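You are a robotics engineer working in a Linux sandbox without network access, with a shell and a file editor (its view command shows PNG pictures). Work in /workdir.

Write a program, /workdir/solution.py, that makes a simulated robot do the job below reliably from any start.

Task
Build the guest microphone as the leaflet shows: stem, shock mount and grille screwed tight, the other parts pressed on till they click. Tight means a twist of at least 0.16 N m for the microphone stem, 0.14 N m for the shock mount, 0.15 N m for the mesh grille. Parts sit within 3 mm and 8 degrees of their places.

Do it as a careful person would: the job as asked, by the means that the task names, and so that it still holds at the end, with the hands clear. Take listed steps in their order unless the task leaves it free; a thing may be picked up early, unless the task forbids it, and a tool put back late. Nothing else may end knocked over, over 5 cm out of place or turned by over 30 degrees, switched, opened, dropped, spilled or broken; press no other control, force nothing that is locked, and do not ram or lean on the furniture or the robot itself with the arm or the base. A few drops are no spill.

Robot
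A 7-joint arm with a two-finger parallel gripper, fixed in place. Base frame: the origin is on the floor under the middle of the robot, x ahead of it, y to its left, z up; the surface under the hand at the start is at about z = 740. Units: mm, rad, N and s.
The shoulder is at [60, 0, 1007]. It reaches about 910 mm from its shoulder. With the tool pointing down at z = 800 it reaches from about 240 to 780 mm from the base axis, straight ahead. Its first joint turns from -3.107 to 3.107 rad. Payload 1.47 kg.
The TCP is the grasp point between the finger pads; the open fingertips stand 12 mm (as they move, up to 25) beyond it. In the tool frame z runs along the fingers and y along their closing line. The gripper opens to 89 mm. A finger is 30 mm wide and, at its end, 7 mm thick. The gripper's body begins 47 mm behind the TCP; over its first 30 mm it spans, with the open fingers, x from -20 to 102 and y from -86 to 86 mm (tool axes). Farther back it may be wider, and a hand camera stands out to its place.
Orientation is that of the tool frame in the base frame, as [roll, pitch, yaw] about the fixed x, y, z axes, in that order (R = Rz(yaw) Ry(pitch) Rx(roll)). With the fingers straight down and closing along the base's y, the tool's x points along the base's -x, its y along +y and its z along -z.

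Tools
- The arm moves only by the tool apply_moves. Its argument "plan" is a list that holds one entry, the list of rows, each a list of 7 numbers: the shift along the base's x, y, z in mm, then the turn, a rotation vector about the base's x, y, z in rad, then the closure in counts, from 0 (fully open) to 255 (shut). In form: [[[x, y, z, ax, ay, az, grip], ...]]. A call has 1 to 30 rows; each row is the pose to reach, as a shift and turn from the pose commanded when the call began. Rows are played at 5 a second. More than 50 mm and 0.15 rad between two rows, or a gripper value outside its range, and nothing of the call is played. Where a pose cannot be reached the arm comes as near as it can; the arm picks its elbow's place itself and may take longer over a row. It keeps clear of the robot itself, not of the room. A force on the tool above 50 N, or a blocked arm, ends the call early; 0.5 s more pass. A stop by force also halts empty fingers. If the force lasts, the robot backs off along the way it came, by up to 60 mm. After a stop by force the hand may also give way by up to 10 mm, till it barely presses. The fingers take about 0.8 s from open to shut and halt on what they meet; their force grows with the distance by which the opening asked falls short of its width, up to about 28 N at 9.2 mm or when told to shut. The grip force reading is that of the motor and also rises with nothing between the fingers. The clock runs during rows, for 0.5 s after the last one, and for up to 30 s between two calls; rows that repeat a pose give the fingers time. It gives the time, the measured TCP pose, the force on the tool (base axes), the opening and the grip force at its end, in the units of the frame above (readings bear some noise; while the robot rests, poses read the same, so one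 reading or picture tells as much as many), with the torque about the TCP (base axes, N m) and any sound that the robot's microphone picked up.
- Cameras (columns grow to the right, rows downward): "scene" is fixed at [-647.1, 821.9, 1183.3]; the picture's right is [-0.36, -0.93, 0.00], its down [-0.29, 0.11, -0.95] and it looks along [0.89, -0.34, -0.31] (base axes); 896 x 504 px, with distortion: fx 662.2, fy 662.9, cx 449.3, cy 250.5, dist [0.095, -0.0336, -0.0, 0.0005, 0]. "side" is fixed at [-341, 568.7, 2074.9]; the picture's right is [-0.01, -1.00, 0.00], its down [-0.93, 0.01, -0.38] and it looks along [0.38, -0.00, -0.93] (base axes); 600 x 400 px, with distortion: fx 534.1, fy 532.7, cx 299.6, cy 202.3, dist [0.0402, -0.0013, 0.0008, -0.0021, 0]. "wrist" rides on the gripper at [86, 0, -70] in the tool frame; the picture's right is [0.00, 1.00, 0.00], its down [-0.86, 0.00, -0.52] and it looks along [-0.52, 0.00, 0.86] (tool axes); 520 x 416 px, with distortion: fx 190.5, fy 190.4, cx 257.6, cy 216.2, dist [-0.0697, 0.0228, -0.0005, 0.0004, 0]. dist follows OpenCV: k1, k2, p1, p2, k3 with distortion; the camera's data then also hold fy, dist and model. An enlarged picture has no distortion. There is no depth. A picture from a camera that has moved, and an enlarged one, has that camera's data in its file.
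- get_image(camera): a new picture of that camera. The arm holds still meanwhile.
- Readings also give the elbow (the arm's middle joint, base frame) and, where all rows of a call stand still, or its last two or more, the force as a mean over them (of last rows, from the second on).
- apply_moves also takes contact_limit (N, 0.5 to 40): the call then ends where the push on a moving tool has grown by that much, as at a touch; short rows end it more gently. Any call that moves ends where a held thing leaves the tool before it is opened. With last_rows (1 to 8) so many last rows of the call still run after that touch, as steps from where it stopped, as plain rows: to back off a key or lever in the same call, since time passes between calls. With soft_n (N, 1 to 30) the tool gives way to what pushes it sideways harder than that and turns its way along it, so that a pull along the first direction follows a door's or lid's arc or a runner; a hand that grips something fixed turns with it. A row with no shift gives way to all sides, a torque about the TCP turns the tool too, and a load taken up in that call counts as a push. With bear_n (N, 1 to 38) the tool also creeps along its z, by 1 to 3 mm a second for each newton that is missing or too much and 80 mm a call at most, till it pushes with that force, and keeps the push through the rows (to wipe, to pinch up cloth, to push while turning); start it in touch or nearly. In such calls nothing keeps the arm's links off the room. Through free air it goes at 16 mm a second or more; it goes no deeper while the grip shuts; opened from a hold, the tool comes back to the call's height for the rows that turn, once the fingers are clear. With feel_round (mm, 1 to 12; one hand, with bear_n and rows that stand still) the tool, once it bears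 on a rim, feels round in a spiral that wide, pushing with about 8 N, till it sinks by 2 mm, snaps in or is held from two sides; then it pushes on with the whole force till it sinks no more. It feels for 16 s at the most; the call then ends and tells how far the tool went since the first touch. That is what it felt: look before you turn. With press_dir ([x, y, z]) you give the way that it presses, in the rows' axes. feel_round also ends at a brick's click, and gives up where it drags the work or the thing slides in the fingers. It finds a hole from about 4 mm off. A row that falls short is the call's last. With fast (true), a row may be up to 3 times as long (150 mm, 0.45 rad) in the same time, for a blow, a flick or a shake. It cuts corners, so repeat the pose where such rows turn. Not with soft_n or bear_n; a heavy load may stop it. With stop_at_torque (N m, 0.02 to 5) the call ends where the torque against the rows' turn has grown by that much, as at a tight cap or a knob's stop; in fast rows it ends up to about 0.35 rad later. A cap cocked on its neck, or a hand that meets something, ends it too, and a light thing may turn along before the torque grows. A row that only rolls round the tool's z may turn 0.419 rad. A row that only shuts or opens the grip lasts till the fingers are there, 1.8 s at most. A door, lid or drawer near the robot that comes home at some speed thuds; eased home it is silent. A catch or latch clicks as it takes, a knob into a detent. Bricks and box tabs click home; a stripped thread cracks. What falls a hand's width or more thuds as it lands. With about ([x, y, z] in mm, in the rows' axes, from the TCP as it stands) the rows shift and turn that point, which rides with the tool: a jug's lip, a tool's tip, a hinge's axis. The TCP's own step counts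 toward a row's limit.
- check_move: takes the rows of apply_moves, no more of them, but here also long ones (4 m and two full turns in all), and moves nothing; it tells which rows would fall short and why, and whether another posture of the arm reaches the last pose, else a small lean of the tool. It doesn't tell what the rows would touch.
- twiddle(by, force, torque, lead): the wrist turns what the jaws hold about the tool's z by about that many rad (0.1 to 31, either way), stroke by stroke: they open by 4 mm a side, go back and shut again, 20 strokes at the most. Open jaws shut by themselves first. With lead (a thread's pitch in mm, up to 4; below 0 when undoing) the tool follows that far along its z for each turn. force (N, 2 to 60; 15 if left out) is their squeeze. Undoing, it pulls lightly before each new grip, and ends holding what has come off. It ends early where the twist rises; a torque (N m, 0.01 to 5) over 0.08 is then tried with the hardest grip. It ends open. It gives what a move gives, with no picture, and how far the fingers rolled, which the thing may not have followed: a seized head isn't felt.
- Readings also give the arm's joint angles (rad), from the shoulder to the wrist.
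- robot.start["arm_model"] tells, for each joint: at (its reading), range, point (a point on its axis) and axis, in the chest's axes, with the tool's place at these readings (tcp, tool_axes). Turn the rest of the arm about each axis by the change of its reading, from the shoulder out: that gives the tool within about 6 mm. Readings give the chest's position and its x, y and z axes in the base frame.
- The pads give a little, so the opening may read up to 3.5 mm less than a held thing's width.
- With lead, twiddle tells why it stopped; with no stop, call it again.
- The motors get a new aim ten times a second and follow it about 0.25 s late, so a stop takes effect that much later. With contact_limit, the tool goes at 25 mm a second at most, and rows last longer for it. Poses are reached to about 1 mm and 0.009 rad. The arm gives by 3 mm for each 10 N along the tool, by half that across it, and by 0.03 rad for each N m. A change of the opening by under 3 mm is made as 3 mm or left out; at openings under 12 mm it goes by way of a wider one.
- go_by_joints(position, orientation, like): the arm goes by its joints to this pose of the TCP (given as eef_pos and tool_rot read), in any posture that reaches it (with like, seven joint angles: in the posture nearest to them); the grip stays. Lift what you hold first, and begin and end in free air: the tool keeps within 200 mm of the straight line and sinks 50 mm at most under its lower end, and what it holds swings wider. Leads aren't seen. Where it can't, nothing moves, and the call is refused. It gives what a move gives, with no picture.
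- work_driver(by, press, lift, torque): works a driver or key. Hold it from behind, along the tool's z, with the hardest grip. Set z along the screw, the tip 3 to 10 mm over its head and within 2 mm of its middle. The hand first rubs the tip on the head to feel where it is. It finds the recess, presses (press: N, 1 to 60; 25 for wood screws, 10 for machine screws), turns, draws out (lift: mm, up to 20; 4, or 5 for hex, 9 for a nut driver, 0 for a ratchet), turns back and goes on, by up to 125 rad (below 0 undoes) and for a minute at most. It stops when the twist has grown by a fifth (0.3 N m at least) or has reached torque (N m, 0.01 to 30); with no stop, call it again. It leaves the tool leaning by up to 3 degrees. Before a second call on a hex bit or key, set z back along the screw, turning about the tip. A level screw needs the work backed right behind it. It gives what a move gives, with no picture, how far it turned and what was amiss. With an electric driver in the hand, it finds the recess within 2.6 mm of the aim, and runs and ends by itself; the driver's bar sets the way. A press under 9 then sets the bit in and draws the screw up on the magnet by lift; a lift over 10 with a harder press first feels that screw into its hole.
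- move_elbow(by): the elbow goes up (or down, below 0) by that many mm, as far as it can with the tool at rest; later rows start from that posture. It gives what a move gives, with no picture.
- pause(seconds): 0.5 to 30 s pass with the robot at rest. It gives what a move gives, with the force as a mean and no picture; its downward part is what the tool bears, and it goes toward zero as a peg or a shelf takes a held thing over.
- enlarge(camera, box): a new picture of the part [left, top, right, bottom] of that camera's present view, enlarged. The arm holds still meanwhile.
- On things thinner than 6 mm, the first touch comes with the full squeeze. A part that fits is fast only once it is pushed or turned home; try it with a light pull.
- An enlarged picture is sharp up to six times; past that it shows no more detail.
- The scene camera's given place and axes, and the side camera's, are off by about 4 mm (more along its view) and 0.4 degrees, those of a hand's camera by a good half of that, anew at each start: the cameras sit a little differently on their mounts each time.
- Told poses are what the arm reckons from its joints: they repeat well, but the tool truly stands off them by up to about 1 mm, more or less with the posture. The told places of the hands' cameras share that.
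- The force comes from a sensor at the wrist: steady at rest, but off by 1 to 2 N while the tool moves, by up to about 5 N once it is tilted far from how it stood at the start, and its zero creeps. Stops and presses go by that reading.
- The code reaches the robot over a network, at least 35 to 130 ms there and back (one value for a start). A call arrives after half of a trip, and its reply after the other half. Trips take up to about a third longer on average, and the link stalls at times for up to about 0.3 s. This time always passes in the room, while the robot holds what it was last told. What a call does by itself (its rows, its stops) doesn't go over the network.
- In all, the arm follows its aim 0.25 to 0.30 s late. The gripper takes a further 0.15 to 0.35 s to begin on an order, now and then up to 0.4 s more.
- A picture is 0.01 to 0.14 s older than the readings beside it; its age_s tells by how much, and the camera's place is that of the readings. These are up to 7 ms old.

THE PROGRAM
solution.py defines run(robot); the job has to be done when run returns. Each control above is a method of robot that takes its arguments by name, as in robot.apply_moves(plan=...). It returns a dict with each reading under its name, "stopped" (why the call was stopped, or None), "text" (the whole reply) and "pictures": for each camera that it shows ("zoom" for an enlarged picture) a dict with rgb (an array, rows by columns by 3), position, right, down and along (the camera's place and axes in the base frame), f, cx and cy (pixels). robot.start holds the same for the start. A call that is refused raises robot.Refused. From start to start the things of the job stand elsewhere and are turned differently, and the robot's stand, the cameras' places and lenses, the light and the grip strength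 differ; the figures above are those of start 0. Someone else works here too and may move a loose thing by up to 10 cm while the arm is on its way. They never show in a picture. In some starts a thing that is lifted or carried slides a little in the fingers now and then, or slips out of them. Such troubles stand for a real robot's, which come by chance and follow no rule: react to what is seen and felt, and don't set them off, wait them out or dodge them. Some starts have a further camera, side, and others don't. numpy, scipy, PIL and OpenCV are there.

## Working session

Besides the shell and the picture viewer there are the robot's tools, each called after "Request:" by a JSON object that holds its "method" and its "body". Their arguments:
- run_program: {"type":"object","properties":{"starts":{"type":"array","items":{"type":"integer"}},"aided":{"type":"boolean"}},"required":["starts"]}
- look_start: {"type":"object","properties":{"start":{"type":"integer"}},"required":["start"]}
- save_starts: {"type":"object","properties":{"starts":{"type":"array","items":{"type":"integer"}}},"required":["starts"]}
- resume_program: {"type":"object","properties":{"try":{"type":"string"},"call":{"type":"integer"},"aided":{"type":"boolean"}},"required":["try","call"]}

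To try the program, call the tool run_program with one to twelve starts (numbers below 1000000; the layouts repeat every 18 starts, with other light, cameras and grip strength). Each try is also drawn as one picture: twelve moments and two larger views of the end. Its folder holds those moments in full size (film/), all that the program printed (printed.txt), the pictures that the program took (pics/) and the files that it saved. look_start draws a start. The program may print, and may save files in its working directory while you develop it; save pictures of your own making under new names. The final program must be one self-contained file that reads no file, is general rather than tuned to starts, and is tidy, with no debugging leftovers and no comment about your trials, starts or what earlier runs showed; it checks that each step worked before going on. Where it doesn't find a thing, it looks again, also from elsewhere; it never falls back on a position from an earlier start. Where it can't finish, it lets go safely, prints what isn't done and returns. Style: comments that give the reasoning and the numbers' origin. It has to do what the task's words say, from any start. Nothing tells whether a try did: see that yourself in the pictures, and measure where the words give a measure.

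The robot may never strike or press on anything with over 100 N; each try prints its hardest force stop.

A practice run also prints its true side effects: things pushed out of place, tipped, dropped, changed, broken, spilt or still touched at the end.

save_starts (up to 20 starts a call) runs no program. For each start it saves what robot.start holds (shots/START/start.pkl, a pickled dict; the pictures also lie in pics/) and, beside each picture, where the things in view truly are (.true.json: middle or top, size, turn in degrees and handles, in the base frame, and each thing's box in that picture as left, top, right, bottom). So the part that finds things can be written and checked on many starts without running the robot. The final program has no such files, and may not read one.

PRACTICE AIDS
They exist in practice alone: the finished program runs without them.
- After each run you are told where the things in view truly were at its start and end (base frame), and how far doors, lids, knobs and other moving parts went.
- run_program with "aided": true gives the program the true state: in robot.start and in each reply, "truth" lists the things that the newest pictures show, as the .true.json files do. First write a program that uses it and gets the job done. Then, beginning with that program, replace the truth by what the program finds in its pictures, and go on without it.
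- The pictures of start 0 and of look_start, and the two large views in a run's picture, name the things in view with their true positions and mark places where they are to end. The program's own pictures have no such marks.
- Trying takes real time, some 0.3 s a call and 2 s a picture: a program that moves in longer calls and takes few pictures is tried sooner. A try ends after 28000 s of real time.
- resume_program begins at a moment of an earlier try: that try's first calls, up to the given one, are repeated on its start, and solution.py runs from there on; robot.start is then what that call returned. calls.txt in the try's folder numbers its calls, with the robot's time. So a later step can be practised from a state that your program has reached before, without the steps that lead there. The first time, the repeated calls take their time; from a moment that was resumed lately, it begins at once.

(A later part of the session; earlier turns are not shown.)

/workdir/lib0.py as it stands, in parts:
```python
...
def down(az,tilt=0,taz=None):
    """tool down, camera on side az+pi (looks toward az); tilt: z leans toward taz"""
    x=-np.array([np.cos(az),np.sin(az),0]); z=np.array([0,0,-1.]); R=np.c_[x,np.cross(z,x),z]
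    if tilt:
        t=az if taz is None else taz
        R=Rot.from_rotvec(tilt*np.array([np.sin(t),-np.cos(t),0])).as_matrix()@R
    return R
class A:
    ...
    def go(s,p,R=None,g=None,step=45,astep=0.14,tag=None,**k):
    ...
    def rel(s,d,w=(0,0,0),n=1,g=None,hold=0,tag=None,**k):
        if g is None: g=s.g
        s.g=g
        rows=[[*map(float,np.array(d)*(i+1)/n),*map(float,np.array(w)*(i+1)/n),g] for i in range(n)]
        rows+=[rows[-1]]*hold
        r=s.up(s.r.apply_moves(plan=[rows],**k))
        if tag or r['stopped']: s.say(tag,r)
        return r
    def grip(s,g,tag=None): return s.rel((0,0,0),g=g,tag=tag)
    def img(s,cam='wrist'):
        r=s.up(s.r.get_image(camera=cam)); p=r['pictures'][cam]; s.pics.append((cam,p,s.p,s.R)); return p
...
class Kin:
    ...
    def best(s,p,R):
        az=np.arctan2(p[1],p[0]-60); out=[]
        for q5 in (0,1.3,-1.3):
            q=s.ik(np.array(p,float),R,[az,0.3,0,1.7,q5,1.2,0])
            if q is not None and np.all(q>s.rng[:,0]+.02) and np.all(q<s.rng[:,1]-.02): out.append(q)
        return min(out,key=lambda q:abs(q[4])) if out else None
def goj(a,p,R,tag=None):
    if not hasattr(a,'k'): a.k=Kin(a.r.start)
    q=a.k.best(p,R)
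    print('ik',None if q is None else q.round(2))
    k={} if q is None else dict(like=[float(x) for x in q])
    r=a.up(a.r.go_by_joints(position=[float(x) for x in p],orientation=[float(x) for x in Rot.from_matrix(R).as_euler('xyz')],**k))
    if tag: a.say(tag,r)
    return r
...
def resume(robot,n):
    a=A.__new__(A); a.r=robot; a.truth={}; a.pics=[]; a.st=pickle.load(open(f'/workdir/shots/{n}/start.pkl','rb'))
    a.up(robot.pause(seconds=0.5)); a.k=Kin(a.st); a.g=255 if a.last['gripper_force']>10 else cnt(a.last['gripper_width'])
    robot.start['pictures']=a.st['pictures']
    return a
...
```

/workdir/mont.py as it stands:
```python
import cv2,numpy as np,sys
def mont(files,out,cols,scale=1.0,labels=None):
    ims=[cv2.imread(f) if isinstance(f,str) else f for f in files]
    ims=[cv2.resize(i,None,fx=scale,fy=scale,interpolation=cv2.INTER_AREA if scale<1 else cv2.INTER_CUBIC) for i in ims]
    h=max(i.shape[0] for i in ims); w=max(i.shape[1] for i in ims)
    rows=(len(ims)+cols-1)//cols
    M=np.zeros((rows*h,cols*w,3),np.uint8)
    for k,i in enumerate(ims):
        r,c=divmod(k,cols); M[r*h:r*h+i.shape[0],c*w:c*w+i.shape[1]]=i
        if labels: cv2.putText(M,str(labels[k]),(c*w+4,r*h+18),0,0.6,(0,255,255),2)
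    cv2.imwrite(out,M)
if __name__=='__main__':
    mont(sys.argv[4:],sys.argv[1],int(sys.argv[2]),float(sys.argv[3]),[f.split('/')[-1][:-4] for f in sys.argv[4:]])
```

Request:
{"method": "resume_program", "body": {"try": "runs/015_start11", "call": 184, "aided": true}}

```text
start 11: the program ran to its end; ended at 462 s after 39 calls; force stops 0; side effects: none; picture: runs/016_start11/film.png
truly, at the start (base frame, mm): microphone stem middle [366.0, 98.0, 759.0], turned 115.0 degrees; shock mount middle [325.0, 308.0, 768.0], turned 18.0 degrees; microphone body middle [438.0, -56.0, 767.0], turned -46.0 degrees; microphone capsule middle [302.0, 102.0, 757.0], turned 140.0 degrees; mesh grille middle [528.0, -114.0, 769.0], turned -18.0 degrees; foam cover middle [400.0, -174.0, 775.0], turned 100.0 degrees; pop screen middle [475.0, 320.0, 857.0], turned -90.0 degrees; microphone foot middle [465.0, 80.0, 763.0], turned -90.0 degrees; green work board middle [425.0, 80.0, 751.0], turned -90.0 degrees
truly, at the end (base frame, mm): microphone stem middle [465.0, 52.0, 799.0], turned 123.0 degrees; shock mount middle [465.0, 52.0, 846.0], turned -18.0 degrees; microphone body middle [465.0, 52.0, 890.0], turned -131.0 degrees; foam cover middle [465.0, 52.0, 954.0], turned 109.0 degrees; pop screen middle [465.0, 128.0, 876.0], turned -90.0 degrees; microphone foot middle [465.0, 80.0, 763.0], turned -90.0 degrees; green work board middle [425.0, 80.0, 751.0], turned -90.0 degrees; guest microphone leaflet middle [711.0, 100.0, 873.0], turned -79.0 degrees
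.6, 4.7]; mean force: [0.1, -0.54, 4.19]; moment: [0.09, -0.1, -0.01]; gripper_width: 13.7
   TRUTH foam cover [465.0, 52.0, 954.0] 109.0 1 [924.0, 984.0]
-- bear 10 | time_s: 437.8; eef_pos: [466.3, 52.6, 1007.6]; force: [-0.3, -0.7, 10.2]; mean force: [-0.22, -0.56, 8.64]; moment: [0.07, -0.1, 0.0]; gripper_width: 13.7; heard: snap
   TRUTH foam cover [465.0, 52.0, 953.0] 109.0 0 [924.0, 982.0]
   TRUTH foam cover [465.0, 52.0, 954.0] 109.0 0 [925.0, 983.0]
ik [ 0.66  0.16 -0.    1.6  -0.    1.39  0.66]
-- over | time_s: 443.9; eef_pos: [475.0, 320.3, 1054.3]; force: [-0.6, -0.7, 0.3]; moment: [0.12, -0.09, 0.0]; gripper_width: 39.5
    q [0.501, 0.161, 0.171, 1.597, -0.023, 1.389, 0.675]
-- at | time_s: 445.1; eef_pos: [474.5, 319.6, 965.2]; force: [-0.2, -0.2, 0.6]; moment: [0.05, -0.04, -0.01]; gripper_width: 39.5
-- grip | time_s: 446.5; eef_pos: [474.5, 319.8, 965.3]; force: [-0.3, -0.5, 0.6]; mean force: [-0.19, -0.43, 0.59]; moment: [0.07, -0.04, 0.0]; gripper_width: 7.6
   TRUTH pop screen [475.0, 320.0, 857.0] -90.0 0 [746.0, 968.0]
-- lift | time_s: 447.4; eef_pos: [475.7, 320.3, 1009.8]; force: [-0.6, -0.2, 0.0]; moment: [0.06, -0.09, 0.0]; gripper_width: 7.6
   TRUTH pop screen [475.0, 320.0, 903.0] -90.0 1 [791.0, 1014.0]
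-- above | time_s: 450.0; eef_pos: [465.4, 128.4, 1001.7]; force: [-0.4, -0.4, 0.3]; moment: [0.07, -0.07, 0.0]; gripper_width: 7.6
   TRUTH pop screen [465.0, 128.0, 894.0] -90.0 0 [782.0, 1005.0]
-- touch | time_s: 451.7; eef_pos: [466.0, 128.1, 985.0]; force: [-0.2, -0.7, 0.9]; moment: [0.07, -0.1, 0.0]; gripper_width: 7.6; stopped in row 1: the force on the tool changed by as much as was asked
   TRUTH pop screen [466.0, 128.0, 877.0] -90.0 0 [765.0, 988.0]
-- bear 5 | time_s: 453.8; eef_pos: [466.2, 128.4, 984.9]; force: [-0.5, -0.4, 5.6]; mean force: [-0.25, -0.69, 3.93]; moment: [0.12, -0.05, 0.0]; gripper_width: 7.6
   TRUTH pop screen [466.0, 128.0, 877.0] -90.0 0 [765.0, 988.0]
-- bear 10 | time_s: 455.9; eef_pos: [466.9, 128.7, 984.4]; force: [-0.7, -0.4, 9.8]; mean force: [-0.82, -0.45, 8.93]; moment: [0.11, -0.02, 0.0]; gripper_width: 7.6
   TRUTH pop screen [466.0, 128.0, 876.0] -90.0 1 [765.0, 988.0]
-- bear 15 | time_s: 457.9; eef_pos: [466.8, 128.9, 983.4]; force: [-2.9, -0.5, 14.2]; mean force: [-1.18, -0.51, 13.27]; moment: [0.11, -0.24, -0.02]; gripper_width: 7.6; heard: snap
   TRUTH pop screen [466.0, 128.0, 876.0] -90.0 0 [764.0, 987.0]
   TRUTH pop screen [465.0, 128.0, 876.0] -90.0 0 [765.0, 987.0]
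```

```bash
cd /workdir; head -18 runs/016_start11/printed.txt | cut -c1-250 | grep -v '^ik'; python3 - <<'EOF'
from meas import *
P=pickle.load(open('runs/016_start11/pics.pkl','rb'))
ims=[c['rgb'][:,:,::-1] for n,c,p,R in P if n!='side']
ims=[i if i.shape[1]<600 else cv2.resize(i[:,130:762],(520,416)) for i in ims]
mont(ims+[cv2.resize(cv2.imread('runs/016_start11/film/'+sorted(__import__('os').listdir('runs/016_start11/film'))[-1]),(520,300))],'v/a.png',4,0.85)
EOF
```

```text
-- touch | time_s: 433.8; eef_pos: [465.8, 52.4, 1009.3]; force: [-0.5, -0.7, 1.6]; moment: [0.08, -0.1, -0.01]; gripper_width: 13.7; stopped in row 1: the force on the tool changed by as much as was asked
-- bear 5 | time_s: 435.8; eef_pos: [466.1, 52.3, 1008.8]; force: [0.2, -0.6, 4.7]; mean force: [0.1, -0.54, 4.19]; moment: [0.09, -0.1, -0.01]; gripper_width: 13.7
   TRUTH foam cover [465.0, 52.0, 954.0] 109.0 1 [924.0, 984.0]
-- bear 10 | time_s: 437.8; eef_pos: [466.3, 52.6, 1007.6]; force: [-0.3, -0.7, 10.2]; mean force: [-0.22, -0.56, 8.64]; moment: [0.07, -0.1, 0.0]; gripper_width: 13.7; heard: snap
   TRUTH foam cover [465.0, 52.0, 953.0] 109.0 0 [924.0, 982.0]
   TRUTH foam cover [465.0, 52.0, 954.0] 109.0 0 [925.0, 983.0]
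-- over | time_s: 443.9; eef_pos: [475.0, 320.3, 1054.3]; force: [-0.6, -0.7, 0.3]; moment: [0.12, -0.09, 0.0]; gripper_width: 39.5
    q [0.501, 0.161, 0.171, 1.597, -0.023, 1.389, 0.675]
-- at | time_s: 445.1; eef_pos: [474.5, 319.6, 965.2]; force: [-0.2, -0.2, 0.6]; moment: [0.05, -0.04, -0.01]; gripper_width: 39.5
-- grip | time_s: 446.5; eef_pos: [474.5, 319.8, 965.3]; force: [-0.3, -0.5, 0.6]; mean force: [-0.19, -0.43, 0.59]; moment: [0.07, -0.04, 0.0]; gripper_width: 7.6
   TRUTH pop screen [475.0, 320.0, 857.0] -90.0 0 [746.0, 968.0]
-- lift | time_s: 447.4; eef_pos: [475.7, 320.3, 1009.8]; force: [-0.6, -0.2, 0.0]; moment: [0.06, -0.09, 0.0]; gripper_width: 7.6
   TRUTH pop screen [475.0, 320.0, 903.0] -90.0 1 [791.0, 1014.0]
-- above | time_s: 450.0; eef_pos: [465.4, 128.4, 1001.7]; force: [-0.4, -0.4, 0.3]; moment: [0.07, -0.07, 0.0]; gripper_width: 7.6
   TRUTH pop screen [465.0, 128.0, 894.0] -90.0 0 [782.0, 1005.0]
-- touch | time_s: 451.7; eef_pos: [466.0, 128.1, 985.0]; force: [-0.2, -0.7, 0.9]; moment: [0.07, -0.1, 0.0]; gripper_width: 7.6; stopped in row 1: the force on the tool changed by as much as was asked
   TRUTH pop screen [466.0, 128.0, 877.0] -90.0 0 [765.0, 988.0]
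```

View /workdir/v/a.png

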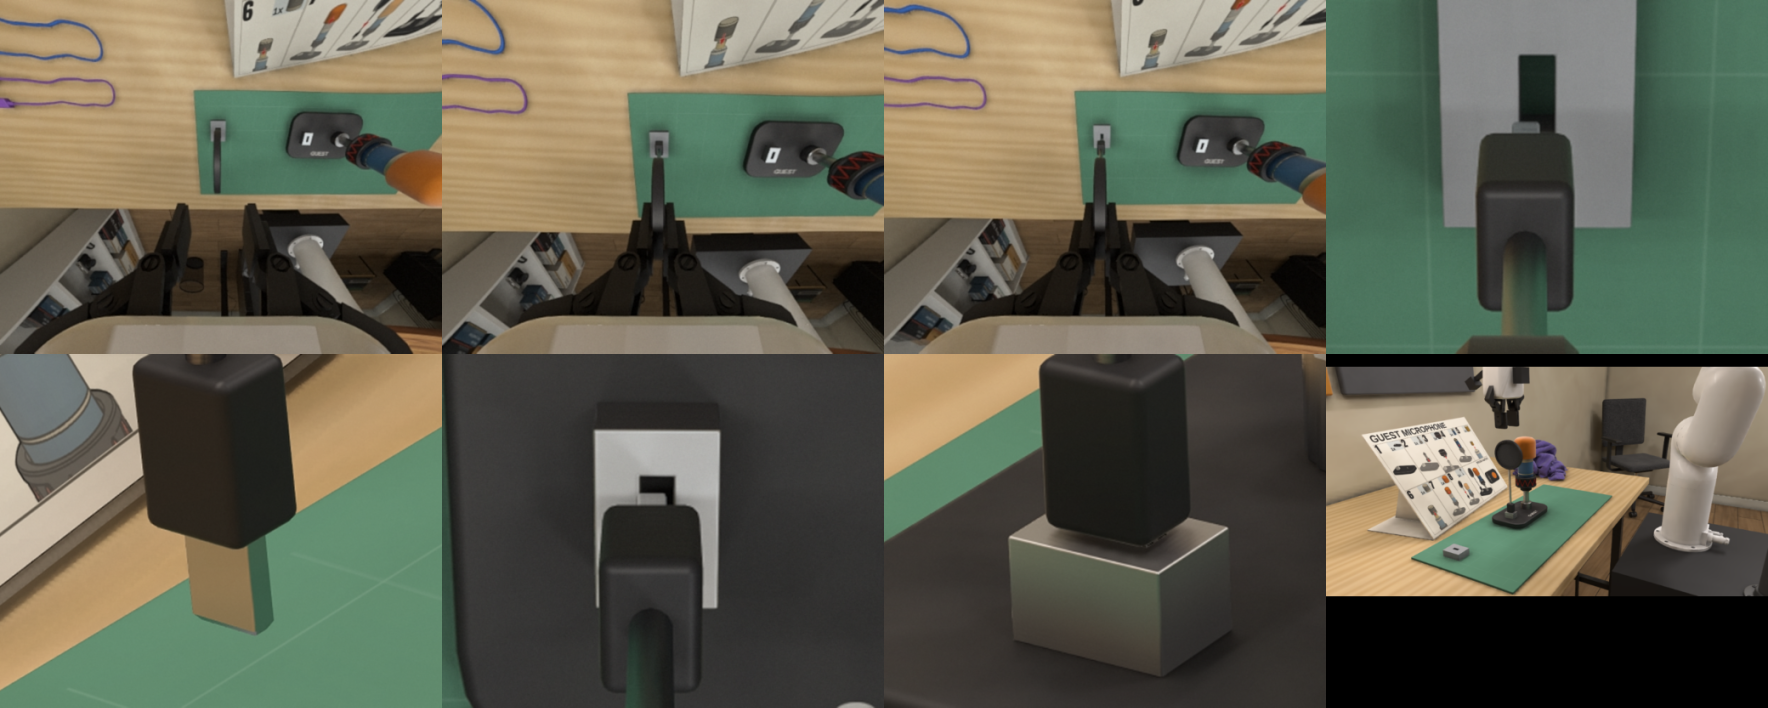

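```bash
cd /workdir; grep -n "393.4\|392\.\|391\." runs/015_start11/calls.txt | head -4; cat > solution.py <<'EOF'
import sys,os,time
sys.path.insert(0,'/workdir')
from lib0 import *
def run(robot):
    a=resume(robot,11); t0=time.time()
    a.grip(255)
    names=('mesh grille','microphone body','shock mount','microphone stem','microphone foot')
    def yaws():
        a.img('side'); return [a.truth[n]['yaw'] for n in names]
    print(yaws())
    for sgn,n in ((1,5),(-1,9),(1,22)):
        out=[]
        for i in range(n):
            r=a.rel((0,0,0),-Z*0.04*sgn,hold=1); out.append((r['joint angles'][6],r['moment'][2],r.get('heard') or '',))
        print(out); print(yaws())
    a.grip(0); a.go(a.p+Z*80)
    a.goj(np.array([400,0,900.]),down(np.pi))
    for az in (0,np.pi/2,np.pi-0.3):
      for z in (770,900):
        R=down(np.pi+az); res=[]
        for r in (330,300,280,260,240):
            rows=[[0,0,0,*map(float,Rot.from_matrix(R@a.R.T).as_rotvec()),0],[*map(float,np.array([r,0,z])-a.p),*map(float,Rot.from_matrix(R@a.R.T).as_rotvec()),0]]
            q=a.k.best(np.array([r,0,z]),R)
            res.append((r,None if q is None else round(q[3],2),robot.check_move(plan=[rows])['text'][:60]))
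        print(round(az,1),z,res)
    r=robot.check_move(plan=[[[-200,0,0,0,0,0,0]]]); print(r)
    r=robot.enlarge(camera='wrist',box=[0,0,520,416]); print(r['text'],{k:v for k,v in r['pictures']['zoom'].items() if k!='rgb'},r['pictures']['zoom']['rgb'].shape)
    r=robot.enlarge(camera='wrist',box=[100.5,20,200,300]); print(r['text'],{k:v for k,v in r['pictures']['zoom'].items() if k!='rgb'},r['pictures']['zoom']['rgb'].shape)
EOF
```

```text
149:149 391.0 s apply_moves
150:150 392.0 s apply_moves
151:151 392.1 s get_image
152:152 393.4 s apply_moves
```

Request:
{"method": "resume_program", "body": {"try": "runs/015_start11", "call": 152, "aided": true}}

```text
start 11: the program ran to its end; ended at 440 s after 78 calls; force stops 1, the hardest at 63 N; side effects: none; picture: runs/017_start11/film.png
truly, at the start (base frame, mm): microphone stem middle [366.0, 98.0, 759.0], turned 115.0 degrees; shock mount middle [325.0, 308.0, 768.0], turned 18.0 degrees; microphone body middle [438.0, -56.0, 767.0], turned -46.0 degrees; microphone capsule middle [302.0, 102.0, 757.0], turned 140.0 degrees; mesh grille middle [528.0, -114.0, 769.0], turned -18.0 degrees; foam cover middle [400.0, -174.0, 775.0], turned 100.0 degrees; pop screen middle [475.0, 320.0, 857.0], turned -90.0 degrees; microphone foot middle [465.0, 80.0, 763.0], turned -90.0 degrees; green work board middle [425.0, 80.0, 751.0], turned -90.0 degrees
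truly, at the end (base frame, mm): microphone stem middle [465.0, 52.0, 799.0], turned 118.0 degrees; shock mount middle [465.0, 52.0, 846.0], turned -26.0 degrees; microphone body middle [465.0, 52.0, 890.0], turned -140.0 degrees; mesh grille middle [465.0, 52.0, 945.0], turned -10.0 degrees; foam cover middle [400.0, -174.0, 775.0], turned 100.0 degrees; pop screen middle [475.0, 320.0, 857.0], turned -90.0 degrees; microphone foot middle [464.0, 80.0, 763.0], turned -90.0 degrees; green work board middle [425.0, 80.0, 751.0], turned -90.0 degrees; guest microphone leaflet middle [711.0, 100.0, 873.0], turned -79.0 degrees
float64(2.8), 'every row is in reach'), (300, np.float64(2.88), 'every row is in reach'), (280, np.float64(2.93), 'would fall short: row 2 (row 2: the arm would meet the robot'), (260, np.float64(2.98), 'would fall short: row 2 (row 2: the arm would meet the robot'), (240, np.float64(3.02), 'would fall short: row 2 (row 2: the arm would meet the robot')]
{'stopped': None, 'text': 'every row is in reach', 'every row is in reach': '', 'truth': [{'name': 'microphone stem', 'centre': [465.0, 52.0, 799.0], 'size': [30.0, 30.0, 70.0], 'yaw': 118.0, 'tilt': 0, 'foot_top_z': [764.0, 834.0]}, {'name': 'shock mount', 'centre': [465.0, 52.0, 846.0], 'size': [58.0, 58.0, 44.0], 'yaw': -26.0, 'tilt': 0, 'foot_top_z': [824.0, 868.0]}, {'name': 'microphone body', 'centre': [465.0, 52.0, 890.0], 'size': [42.0, 42.0, 95.0], 'yaw': -140.0, 'tilt': 0, 'foot_top_z': [842.0, 937.0]}, {'name': 'microphone capsule', 'centre': [465.0, 52.0, 940.0], 'size': [23.0, 23.0, 22.0], 'yaw': 125.0, 'tilt': 0, 'foot_top_z': [929.0, 951.0]}, {'name': 'mesh grille', 'centre': [465.0, 52.0, 945.0], 'size': [43.0, 43.0, 46.0], 'yaw': -10.0, 'tilt': 0, 'foot_top_z': [922.0, 968.0]}, {'name':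 'foam cover', 'centre': [400.0, -174.0, 775.0], 'size': [58.0, 58.0, 58.0], 'yaw': 100.0, 'tilt': 0, 'foot_top_z': [746.0, 804.0]}, {'name': 'pop screen', 'centre': [475.0, 320.0, 857.0], 'size': [13.0, 80.0, 222.0], 'yaw': -90.0, 'tilt': 0, 'foot_top_z': [746.0, 968.0]}, {'name': 'microphone foot', 'centre': [464.0, 80.0, 763.0], 'size': [160.0, 104.0, 34.0], 'yaw': -90.0, 'tilt': 0, 'foot_top_z': [746.0, 780.0]}, {'name': 'green work board', 'centre': [425.0, 80.0, 751.0], 'size': [580.0, 260.0, 22.0], 'yaw': -90.0, 'tilt': 0, 'foot_top_z': [740.0, 762.0]}, {'name': 'guest microphone leaflet', 'centre': [711.0, 100.0, 873.0], 'size': [420.0, 193.0, 265.0], 'yaw': -79.0, 'tilt': 0, 'foot_top_z': [740.0, 1005.0]}], 'pictures': {}}
0.95 times; it has an f, cx and cy of its own {'position': array([ 508.7,  -39.1, 1053.4]), 'right': array([-0.5635, -0.8206, -0.0954]), 'down': array([-0.752 ,  0.4617,  0.4706]), 'along': array([-0.342 ,  0.3369, -0.8772]), 'f': 181.0, 'cx': 258.1, 'cy': 216.6, 'age_s': 0.04} (417, 520, 3)
1.41 times; it has an f, cx and cy of its own {'position': array([ 508.7,  -39.1, 1053.4]), 'right': array([-0.5635, -0.8205, -0.0954]), 'down': array([-0.752 ,  0.4617,  0.4706]), 'along': array([-0.342 ,  0.3369, -0.8772]), 'f': 269.3, 'cx': 402.7, 'cy': 292.6, 'age_s': 0.023} (417, 520, 3)
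```

```bash
cd /workdir; head -9 runs/017_start11/printed.txt | cut -c1-700
```

```text
[7.0, -131.0, -18.0, 123.0, -90.0]
[(1.377, 0.24, ''), (1.414, 0.24, ''), (1.456, 0.24, ''), (1.491, 0.26, ''), (1.527, 0.26, '')]
[-4.0, -135.0, -21.0, 123.0, -90.0]
[(1.508, -0.25, ''), (1.466, -0.23, ''), (1.426, -0.24, ''), (1.388, -0.22, ''), (1.344, -0.19, ''), (1.309, -0.17, ''), (1.271, -0.16, ''), (1.23, -0.13, ''), (1.187, -0.1, '')]
[15.0, -116.0, -2.0, 123.0, -90.0]
[(1.222, 0.13, ''), (1.26, 0.14, ''), (1.297, 0.16, ''), (1.337, 0.19, ''), (1.379, 0.2, ''), (1.414, 0.22, ''), (1.45, 0.22, ''), (1.496, 0.24, ''), (1.532, 0.25, ''), (1.576, 0.3, ''), (1.611, 0.28, ''), (1.642, 0.53, ''), (1.679, 0.78, ''), (1.726, 0.61, ''), (1.766, 0.55, ''), (1.806, 0.52, ''), (1.847, 0.47, ''), (1.885, 0.41, ''), (1.925, 0.36, ''), (1.97, 0.32, ''), (2.005, 0.29, ''), (2.04, 0.47, '')]
[-11.0, -141.0, -27.0, 117.0, -91.0]
ik [ 0.   -0.35 -0.    2.6  -0.    0.9   0.  ]
-- STOP | time_s: 438.2; eef_pos: [443.1, 15.4, 977.0]; force: [0.2, -0.2, -0.7]; moment: [0.05, 0.03, 0.02]; gripper_width: 88.7; stops so far: 1, the hardest at 63 N; stopped in row 13: the force on the tool passed its limit at 63 N (the readings are from after the stop)
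```

```bash
cd /workdir && ls && cat lib0.py && cat solution.py && cat survey.py && cat meas.py && cat mont.py
```

```text
__pycache__
lib0.py
meas.py
mont.py
pics
runs
shots
solution.py
start0
survey.py
v
import numpy as np, cv2, pickle
from scipy.spatial.transform import Rotation as Rot
def Rof(r): return Rot.from_euler('xyz',r['tool_rot']).as_matrix()
def down(az,tilt=0,taz=None):
    """tool down, camera on side az+pi (looks toward az); tilt: z leans toward taz"""
    x=-np.array([np.cos(az),np.sin(az),0]); z=np.array([0,0,-1.]); R=np.c_[x,np.cross(z,x),z]
    if tilt:
        t=az if taz is None else taz
        R=Rot.from_rotvec(tilt*np.array([np.sin(t),-np.cos(t),0])).as_matrix()@R
    return R
class A:
    def __init__(s,robot):
        s.r=robot; s.last=robot.start; s.g=0; s.truth={}; s.up(robot.start); s.pics=[]
    def up(s,r):
        if 'eef_pos' in r: s.last=r; s.p=np.array(r['eef_pos']); s.R=Rof(r)
        for t in r.get('truth',[]) or []: s.truth[t['name']]=t
        return r
    def say(s,tag,r):
        print('--',tag,'|',r['text'].replace('\n','; ').split('; elbow')[0], '|| extra:',[l for l in r['text'].split('\n') if not l.split(':')[0] in ('time_s','eef_pos','tool_rot','force','moment','gripper_width','gripper_force','joint angles','elbow','chest position','chest axes')], list(r.get('pictures',{})))
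    def go(s,p,R=None,g=None,step=45,astep=0.14,tag=None,**k):
        if R is None: R=s.R
        if g is None: g=s.g
        s.g=g
        while True:
            d=np.array(p)-s.p; w=Rot.from_matrix(R@s.R.T).as_rotvec()
            n=int(max(1,np.ceil(np.linalg.norm(d)/step),np.ceil(np.linalg.norm(w)/astep)))
            m=min(n,30)
            rows=[[*map(float,d*(i+1)/n),*map(float,w*(i+1)/n),g] for i in range(m)]
            r=s.up(s.r.apply_moves(plan=[rows],**k))
            if tag or r['stopped']: s.say(tag,r)
            if m==n or r['stopped']: return r
    def rel(s,d,w=(0,0,0),n=1,g=None,hold=0,tag=None,**k):
        if g is None: g=s.g
        s.g=g
        rows=[[*map(float,np.array(d)*(i+1)/n),*map(float,np.array(w)*(i+1)/n),g] for i in range(n)]
        rows+=[rows[-1]]*hold
        r=s.up(s.r.apply_moves(plan=[rows],**k))
        if tag or r['stopped']: s.say(tag,r)
        return r
    def grip(s,g,tag=None): return s.rel((0,0,0),g=g,tag=tag)
    def img(s,cam='wrist'):
        r=s.up(s.r.get_image(camera=cam)); p=r['pictures'][cam]; s.pics.append((cam,p,s.p,s.R)); return p
    def campose(s):
        pos=s.p+s.R@np.array([86,0,-70.]); a=np.radians(31.05)
        return pos,s.R@np.array([0,1.,0]),s.R@np.array([-np.cos(a),0,-np.sin(a)]),s.R@np.array([-np.sin(a),0,np.cos(a)])
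    def zoom(s,P,half,cam='wrist'):
        c=s.r.start['pictures'][cam]
        if cam=='wrist': pos,ri,do,al=s.campose()
        else: pos,ri,do,al=c['position'],c['right'],c['down'],c['along']
        d=np.array(P)-pos; z=d@al; u=c['cx']+c['f']*(d@ri)/z; v=c['cy']+c['f']*(d@do)/z; h=c['f']*half/z
        H,W=c['rgb'].shape[:2]; w=h*W/H
        box=[int(max(0,u-w)),int(max(0,v-h)),int(min(W,u+w)),int(min(H,v+h))]
        r=s.up(s.r.enlarge(camera=cam,box=box)); p=r['pictures']['zoom']; s.pics.append(('zoom',p,s.p,s.R)); return p
    def lookpose(s,P,dist,R):
        a=np.radians(31.05); al=R@np.array([-np.sin(a),0,np.cos(a)])
        return np.array(P)-al*dist-R@np.array([86,0,-70.])
    def dump(s,name='pics.pkl'): pickle.dump(s.pics,open(name,'wb'))

def rodr(w):
    t=np.linalg.norm(w)
    if t<1e-12: return np.eye(3)
    k=w/t; K=np.array([[0,-k[2],k[1]],[k[2],0,-k[0]],[-k[1],k[0],0]])
    return np.eye(3)+np.sin(t)*K+(1-np.cos(t))*K@K
class Kin:
    def __init__(s,st):
        m=st['arm_model']; C=np.array(st['chest axes']).T; c=np.array(st['chest position'])
        s.q0=np.array(m['at']); s.rng=np.array(m['range']); s.pt=np.array(m['point'])@C.T+c; s.ax=np.array(m['axis'])@C.T
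        s.ax/=np.linalg.norm(s.ax,axis=1)[:,None]
        s.p0=C@np.array(m['tcp'])+c; s.R0=C@np.array(m['tool_axes']).T
    def fk(s,q):
        R=np.eye(3); t=np.zeros(3); P=[];Ax=[]
        for i in range(7):
            p=R@s.pt[i]+t; a=R@s.ax[i]; P.append(p); Ax.append(a)
            Ri=rodr(a*(q[i]-s.q0[i])); R=Ri@R; t=Ri@(t-p)+p
        return R@s.p0+t,R@s.R0,np.array(P),np.array(Ax)
    def ik(s,p,R,q):
        q=np.array(q,float)
        for it in range(100):
            pp,RR,P,Ax=s.fk(q)
            e=np.r_[(p-pp)/300,Rot.from_matrix(R@RR.T).as_rotvec(),-0.3*q[2]]
            J=np.r_[np.cross(Ax,pp-P).T/300,Ax.T,0.3*np.eye(7)[2:3]]
            if np.linalg.norm(e)<1e-4: return q
            d=np.linalg.solve(J.T@J+1e-4*np.eye(7),J.T@e); d*=min(1,0.4/np.abs(d).max())
            q=q+d
            for j in (0,4,6): q[j]=(q[j]+np.pi)%(2*np.pi)-np.pi
        return None
    def best(s,p,R):
        az=np.arctan2(p[1],p[0]-60); out=[]
        for q5 in (0,1.3,-1.3):
            q=s.ik(np.array(p,float),R,[az,0.3,0,1.7,q5,1.2,0])
            if q is not None and np.all(q>s.rng[:,0]+.02) and np.all(q<s.rng[:,1]-.02): out.append(q)
        return min(out,key=lambda q:abs(q[4])) if out else None
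def goj(a,p,R,tag=None):
    if not hasattr(a,'k'): a.k=Kin(a.r.start)
    q=a.k.best(p,R)
    print('ik',None if q is None else q.round(2))
    k={} if q is None else dict(like=[float(x) for x in q])
    r=a.up(a.r.go_by_joints(position=[float(x) for x in p],orientation=[float(x) for x in Rot.from_matrix(R).as_euler('xyz')],**k))
    if tag: a.say(tag,r)
    return r
A.goj=goj
Z=np.array([0,0,1.])
def cnt(w): return float(np.clip((89-w)/89*255,0,255))
def tip(w): return 12+np.sqrt(55**2-(35.465-(89-w)/2)**2)-42.04
def unit(v): v=np.array(v,float); return v/np.linalg.norm(v)
def hd(az): return np.array([np.cos(az),np.sin(az),0])
def frame(x,z): x=unit(x); z=unit(z); return np.c_[x,np.cross(z,x),z]
def call(a,name,tag=None,**k):
    r=a.up(getattr(a.r,name)(**k)); a.say(tag or name,r); return r
A.call=call
def tr(a,n):
    a.img('side'); print('   TRUTH',a.truth[n])
A.tr=tr
def say(s,tag,r):
    skip=('time_s','tool_rot','joint angles','elbow','chest position','chest axes',"joints allow a turn about the tool's z of",'gripper_force')
    print('--',tag,'|','; '.join(l for l in r['text'].split('\n') if l.split(':')[0] not in skip),'| stopped:',r['stopped'])
A.say=say
def gop(a,p,R,tag=None):
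    if not hasattr(a,'k'): a.k=Kin(a.r.start)
    q1=a.k.best(p,R); q0=np.array(a.last['joint angles'])
    if q1 is None: raise Exception('no ik')
    print('ik',q1.round(2))
    ts=np.linspace(0,1,200); F=[a.k.fk(q0+(q1-q0)*t)[:2] for t in ts]
    e0=a.p-F[0][0]; F=[(f[0]+e0*(1-t),f[1]) for f,t in zip(F,ts)]
    zmin=min(a.p[2],p[2]); F=[(np.r_[f[0][:2],max(f[0][2],zmin)],f[1]) for f in F]
    W=[]; last=(a.p,a.R)
    for i,f in enumerate(F):
        if i==199 or np.linalg.norm(f[0]-last[0])>40 or Rot.from_matrix(f[1]@last[1].T).magnitude()>0.11: W.append(f); last=f
    while W:
        rows=[]
        for f in W[:30]:
            w=Rot.from_matrix(f[1]@a.R.T).as_rotvec()
            if np.linalg.norm(w)>2.2: break
            rows.append([*map(float,f[0]-a.p),*map(float,w),a.g])
        W=W[len(rows):]
        r=a.up(a.r.apply_moves(plan=[rows]))
        if r['stopped']: a.say('STOP',r); return r
    if tag: a.say(tag,r); print('    q',r['joint angles'])
    return r
A.goj=gop
def say(s,tag,r):
    skip=('tool_rot','joint angles','elbow','chest position','chest axes',"joints allow a turn about the tool's z of",'gripper_force')
    print('--',tag,'|','; '.join(l.split('; the commanded')[0] for l in r['text'].split('\n') if l.split(':')[0] not in skip))
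A.say=say
def tr(a,*ns):
    a.img('side')
    for n in ns:
        t=a.truth[n]; print('   TRUTH',n,t['centre'],t['yaw'],t['tilt'],t['foot_top_z'])
A.tr=tr
def resume(robot,n):
    a=A.__new__(A); a.r=robot; a.truth={}; a.pics=[]; a.st=pickle.load(open(f'/workdir/shots/{n}/start.pkl','rb'))
    a.up(robot.pause(seconds=0.5)); a.k=Kin(a.st); a.g=255 if a.last['gripper_force']>10 else cnt(a.last['gripper_width'])
    robot.start['pictures']=a.st['pictures']
    return a
def call(a,name,tag=None,**k):
    r=a.up(getattr(a.r,name)(**k)); a.say(tag or name,r)
    if name=='twiddle': a.g=cnt(r['gripper_width'])
    return r
A.call=call
import sys,os,time
sys.path.insert(0,'/workdir')
from lib0 import *
def run(robot):
    a=resume(robot,11); t0=time.time()
    a.grip(255)
    names=('mesh grille','microphone body','shock mount','microphone stem','microphone foot')
    def yaws():
        a.img('side'); return [a.truth[n]['yaw'] for n in names]
    print(yaws())
    for sgn,n in ((1,5),(-1,9),(1,22)):
        out=[]
        for i in range(n):
            r=a.rel((0,0,0),-Z*0.04*sgn,hold=1); out.append((r['joint angles'][6],r['moment'][2],r.get('heard') or '',))
        print(out); print(yaws())
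    a.grip(0); a.go(a.p+Z*80)
    a.goj(np.array([400,0,900.]),down(np.pi))
    for az in (0,np.pi/2,np.pi-0.3):
      for z in (770,900):
        R=down(np.pi+az); res=[]
        for r in (330,300,280,260,240):
            rows=[[0,0,0,*map(float,Rot.from_matrix(R@a.R.T).as_rotvec()),0],[*map(float,np.array([r,0,z])-a.p),*map(float,Rot.from_matrix(R@a.R.T).as_rotvec()),0]]
            q=a.k.best(np.array([r,0,z]),R)
            res.append((r,None if q is None else round(q[3],2),robot.check_move(plan=[rows])['text'][:60]))
        print(round(az,1),z,res)
    r=robot.check_move(plan=[[[-200,0,0,0,0,0,0]]]); print(r)
    r=robot.enlarge(camera='wrist',box=[0,0,520,416]); print(r['text'],{k:v for k,v in r['pictures']['zoom'].items() if k!='rgb'},r['pictures']['zoom']['rgb'].shape)
    r=robot.enlarge(camera='wrist',box=[100.5,20,200,300]); print(r['text'],{k:v for k,v in r['pictures']['zoom'].items() if k!='rgb'},r['pictures']['zoom']['rgb'].shape)
import json,pickle,numpy as np,cv2,glob,os
for s in range(18):
    st=pickle.load(open(f'shots/{s}/start.pkl','rb'))
    print('==',s,st['eef_pos'],st['tool_rot'],list(st['pictures']),st['chest position'],st['joint angles'], st['pictures']['scene']['position'],st['pictures']['scene']['rgb'].shape,st['pictures']['wrist']['rgb'].shape, st['pictures']['wrist']['f'])
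    th={}
    for f in glob.glob(f'shots/{s}/pics/*.true.json'):
        for t in json.load(open(f))['things']: th[t['name']]=t
    b=th['green work board']; a=np.radians(b['yaw']); R=np.array([[np.cos(a),np.sin(a)],[-np.sin(a),np.cos(a)]])
    for n,t in sorted(th.items()):
        l=R@(np.array(t['centre'][:2])-b['centre'][:2])
        print('  ',n.ljust(20),t['centre'],t['size'],t['yaw'],t['tilt'],'local',l.round(),'r',round(np.hypot(*t['centre'][:2])))
import pickle,cv2,numpy as np
from mont import mont
def proj(c,X):
    d=np.array(X)-c['position']; z=d@c['along']; return np.stack([c['cx']+c['f']*(d@c['right'])/z,c['cy']+c['f']*(d@c['down'])/z],-1)
def rect(c,O,e1,e2,r1,r2,s=8,grid=5):
    a=np.arange(r1[0],r1[1],1/s); b=np.arange(r2[0],r2[1],1/s)
    X=np.array(O)+a[None,:,None]*e1+b[:,None,None]*e2
    u=proj(c,X).astype(np.float32)
    im=cv2.remap((255*(c['rgb'][:,:,::-1]/255)**0.7).astype(np.uint8),u[...,0],u[...,1],cv2.INTER_CUBIC)
    g=im.copy()
    for x in range(int(np.ceil(r1[0]/grid))*grid,int(r1[1]),grid):
        cv2.line(g,(int((x-r1[0])*s),0),(int((x-r1[0])*s),im.shape[0]),(0,255,255) if x%10==0 else (255,200,0),1)
        if x%10==0: cv2.putText(im,str(x),(int((x-r1[0])*s),12),0,0.4,(0,0,255))
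    for x in range(int(np.ceil(r2[0]/grid))*grid,int(r2[1]),grid):
        cv2.line(g,(0,int((x-r2[0])*s)),(im.shape[1],int((x-r2[0])*s)),(0,255,255) if x%10==0 else (255,200,0),1)
        if x%10==0: cv2.putText(im,str(x),(0,int((x-r2[0])*s)),0,0.4,(0,0,255))
    return cv2.addWeighted(im,0.7,g,0.3,0)
def axrect(c,O,a,r1,r2,**k):
    a=np.array(a,float); e2=np.cross(a,np.array(O)-c['position']); e2/=np.linalg.norm(e2)
    return rect(c,O,a,e2,r1,r2,**k)
import cv2,numpy as np,sys
def mont(files,out,cols,scale=1.0,labels=None):
    ims=[cv2.imread(f) if isinstance(f,str) else f for f in files]
    ims=[cv2.resize(i,None,fx=scale,fy=scale,interpolation=cv2.INTER_AREA if scale<1 else cv2.INTER_CUBIC) for i in ims]
    h=max(i.shape[0] for i in ims); w=max(i.shape[1] for i in ims)
    rows=(len(ims)+cols-1)//cols
    M=np.zeros((rows*h,cols*w,3),np.uint8)
    for k,i in enumerate(ims):
        r,c=divmod(k,cols); M[r*h:r*h+i.shape[0],c*w:c*w+i.shape[1]]=i
        if labels: cv2.putText(M,str(labels[k]),(c*w+4,r*h+18),0,0.6,(0,255,255),2)
    cv2.imwrite(out,M)
if __name__=='__main__':
    mont(sys.argv[4:],sys.argv[1],int(sys.argv[2]),float(sys.argv[3]),[f.split('/')[-1][:-4] for f in sys.argv[4:]])
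```

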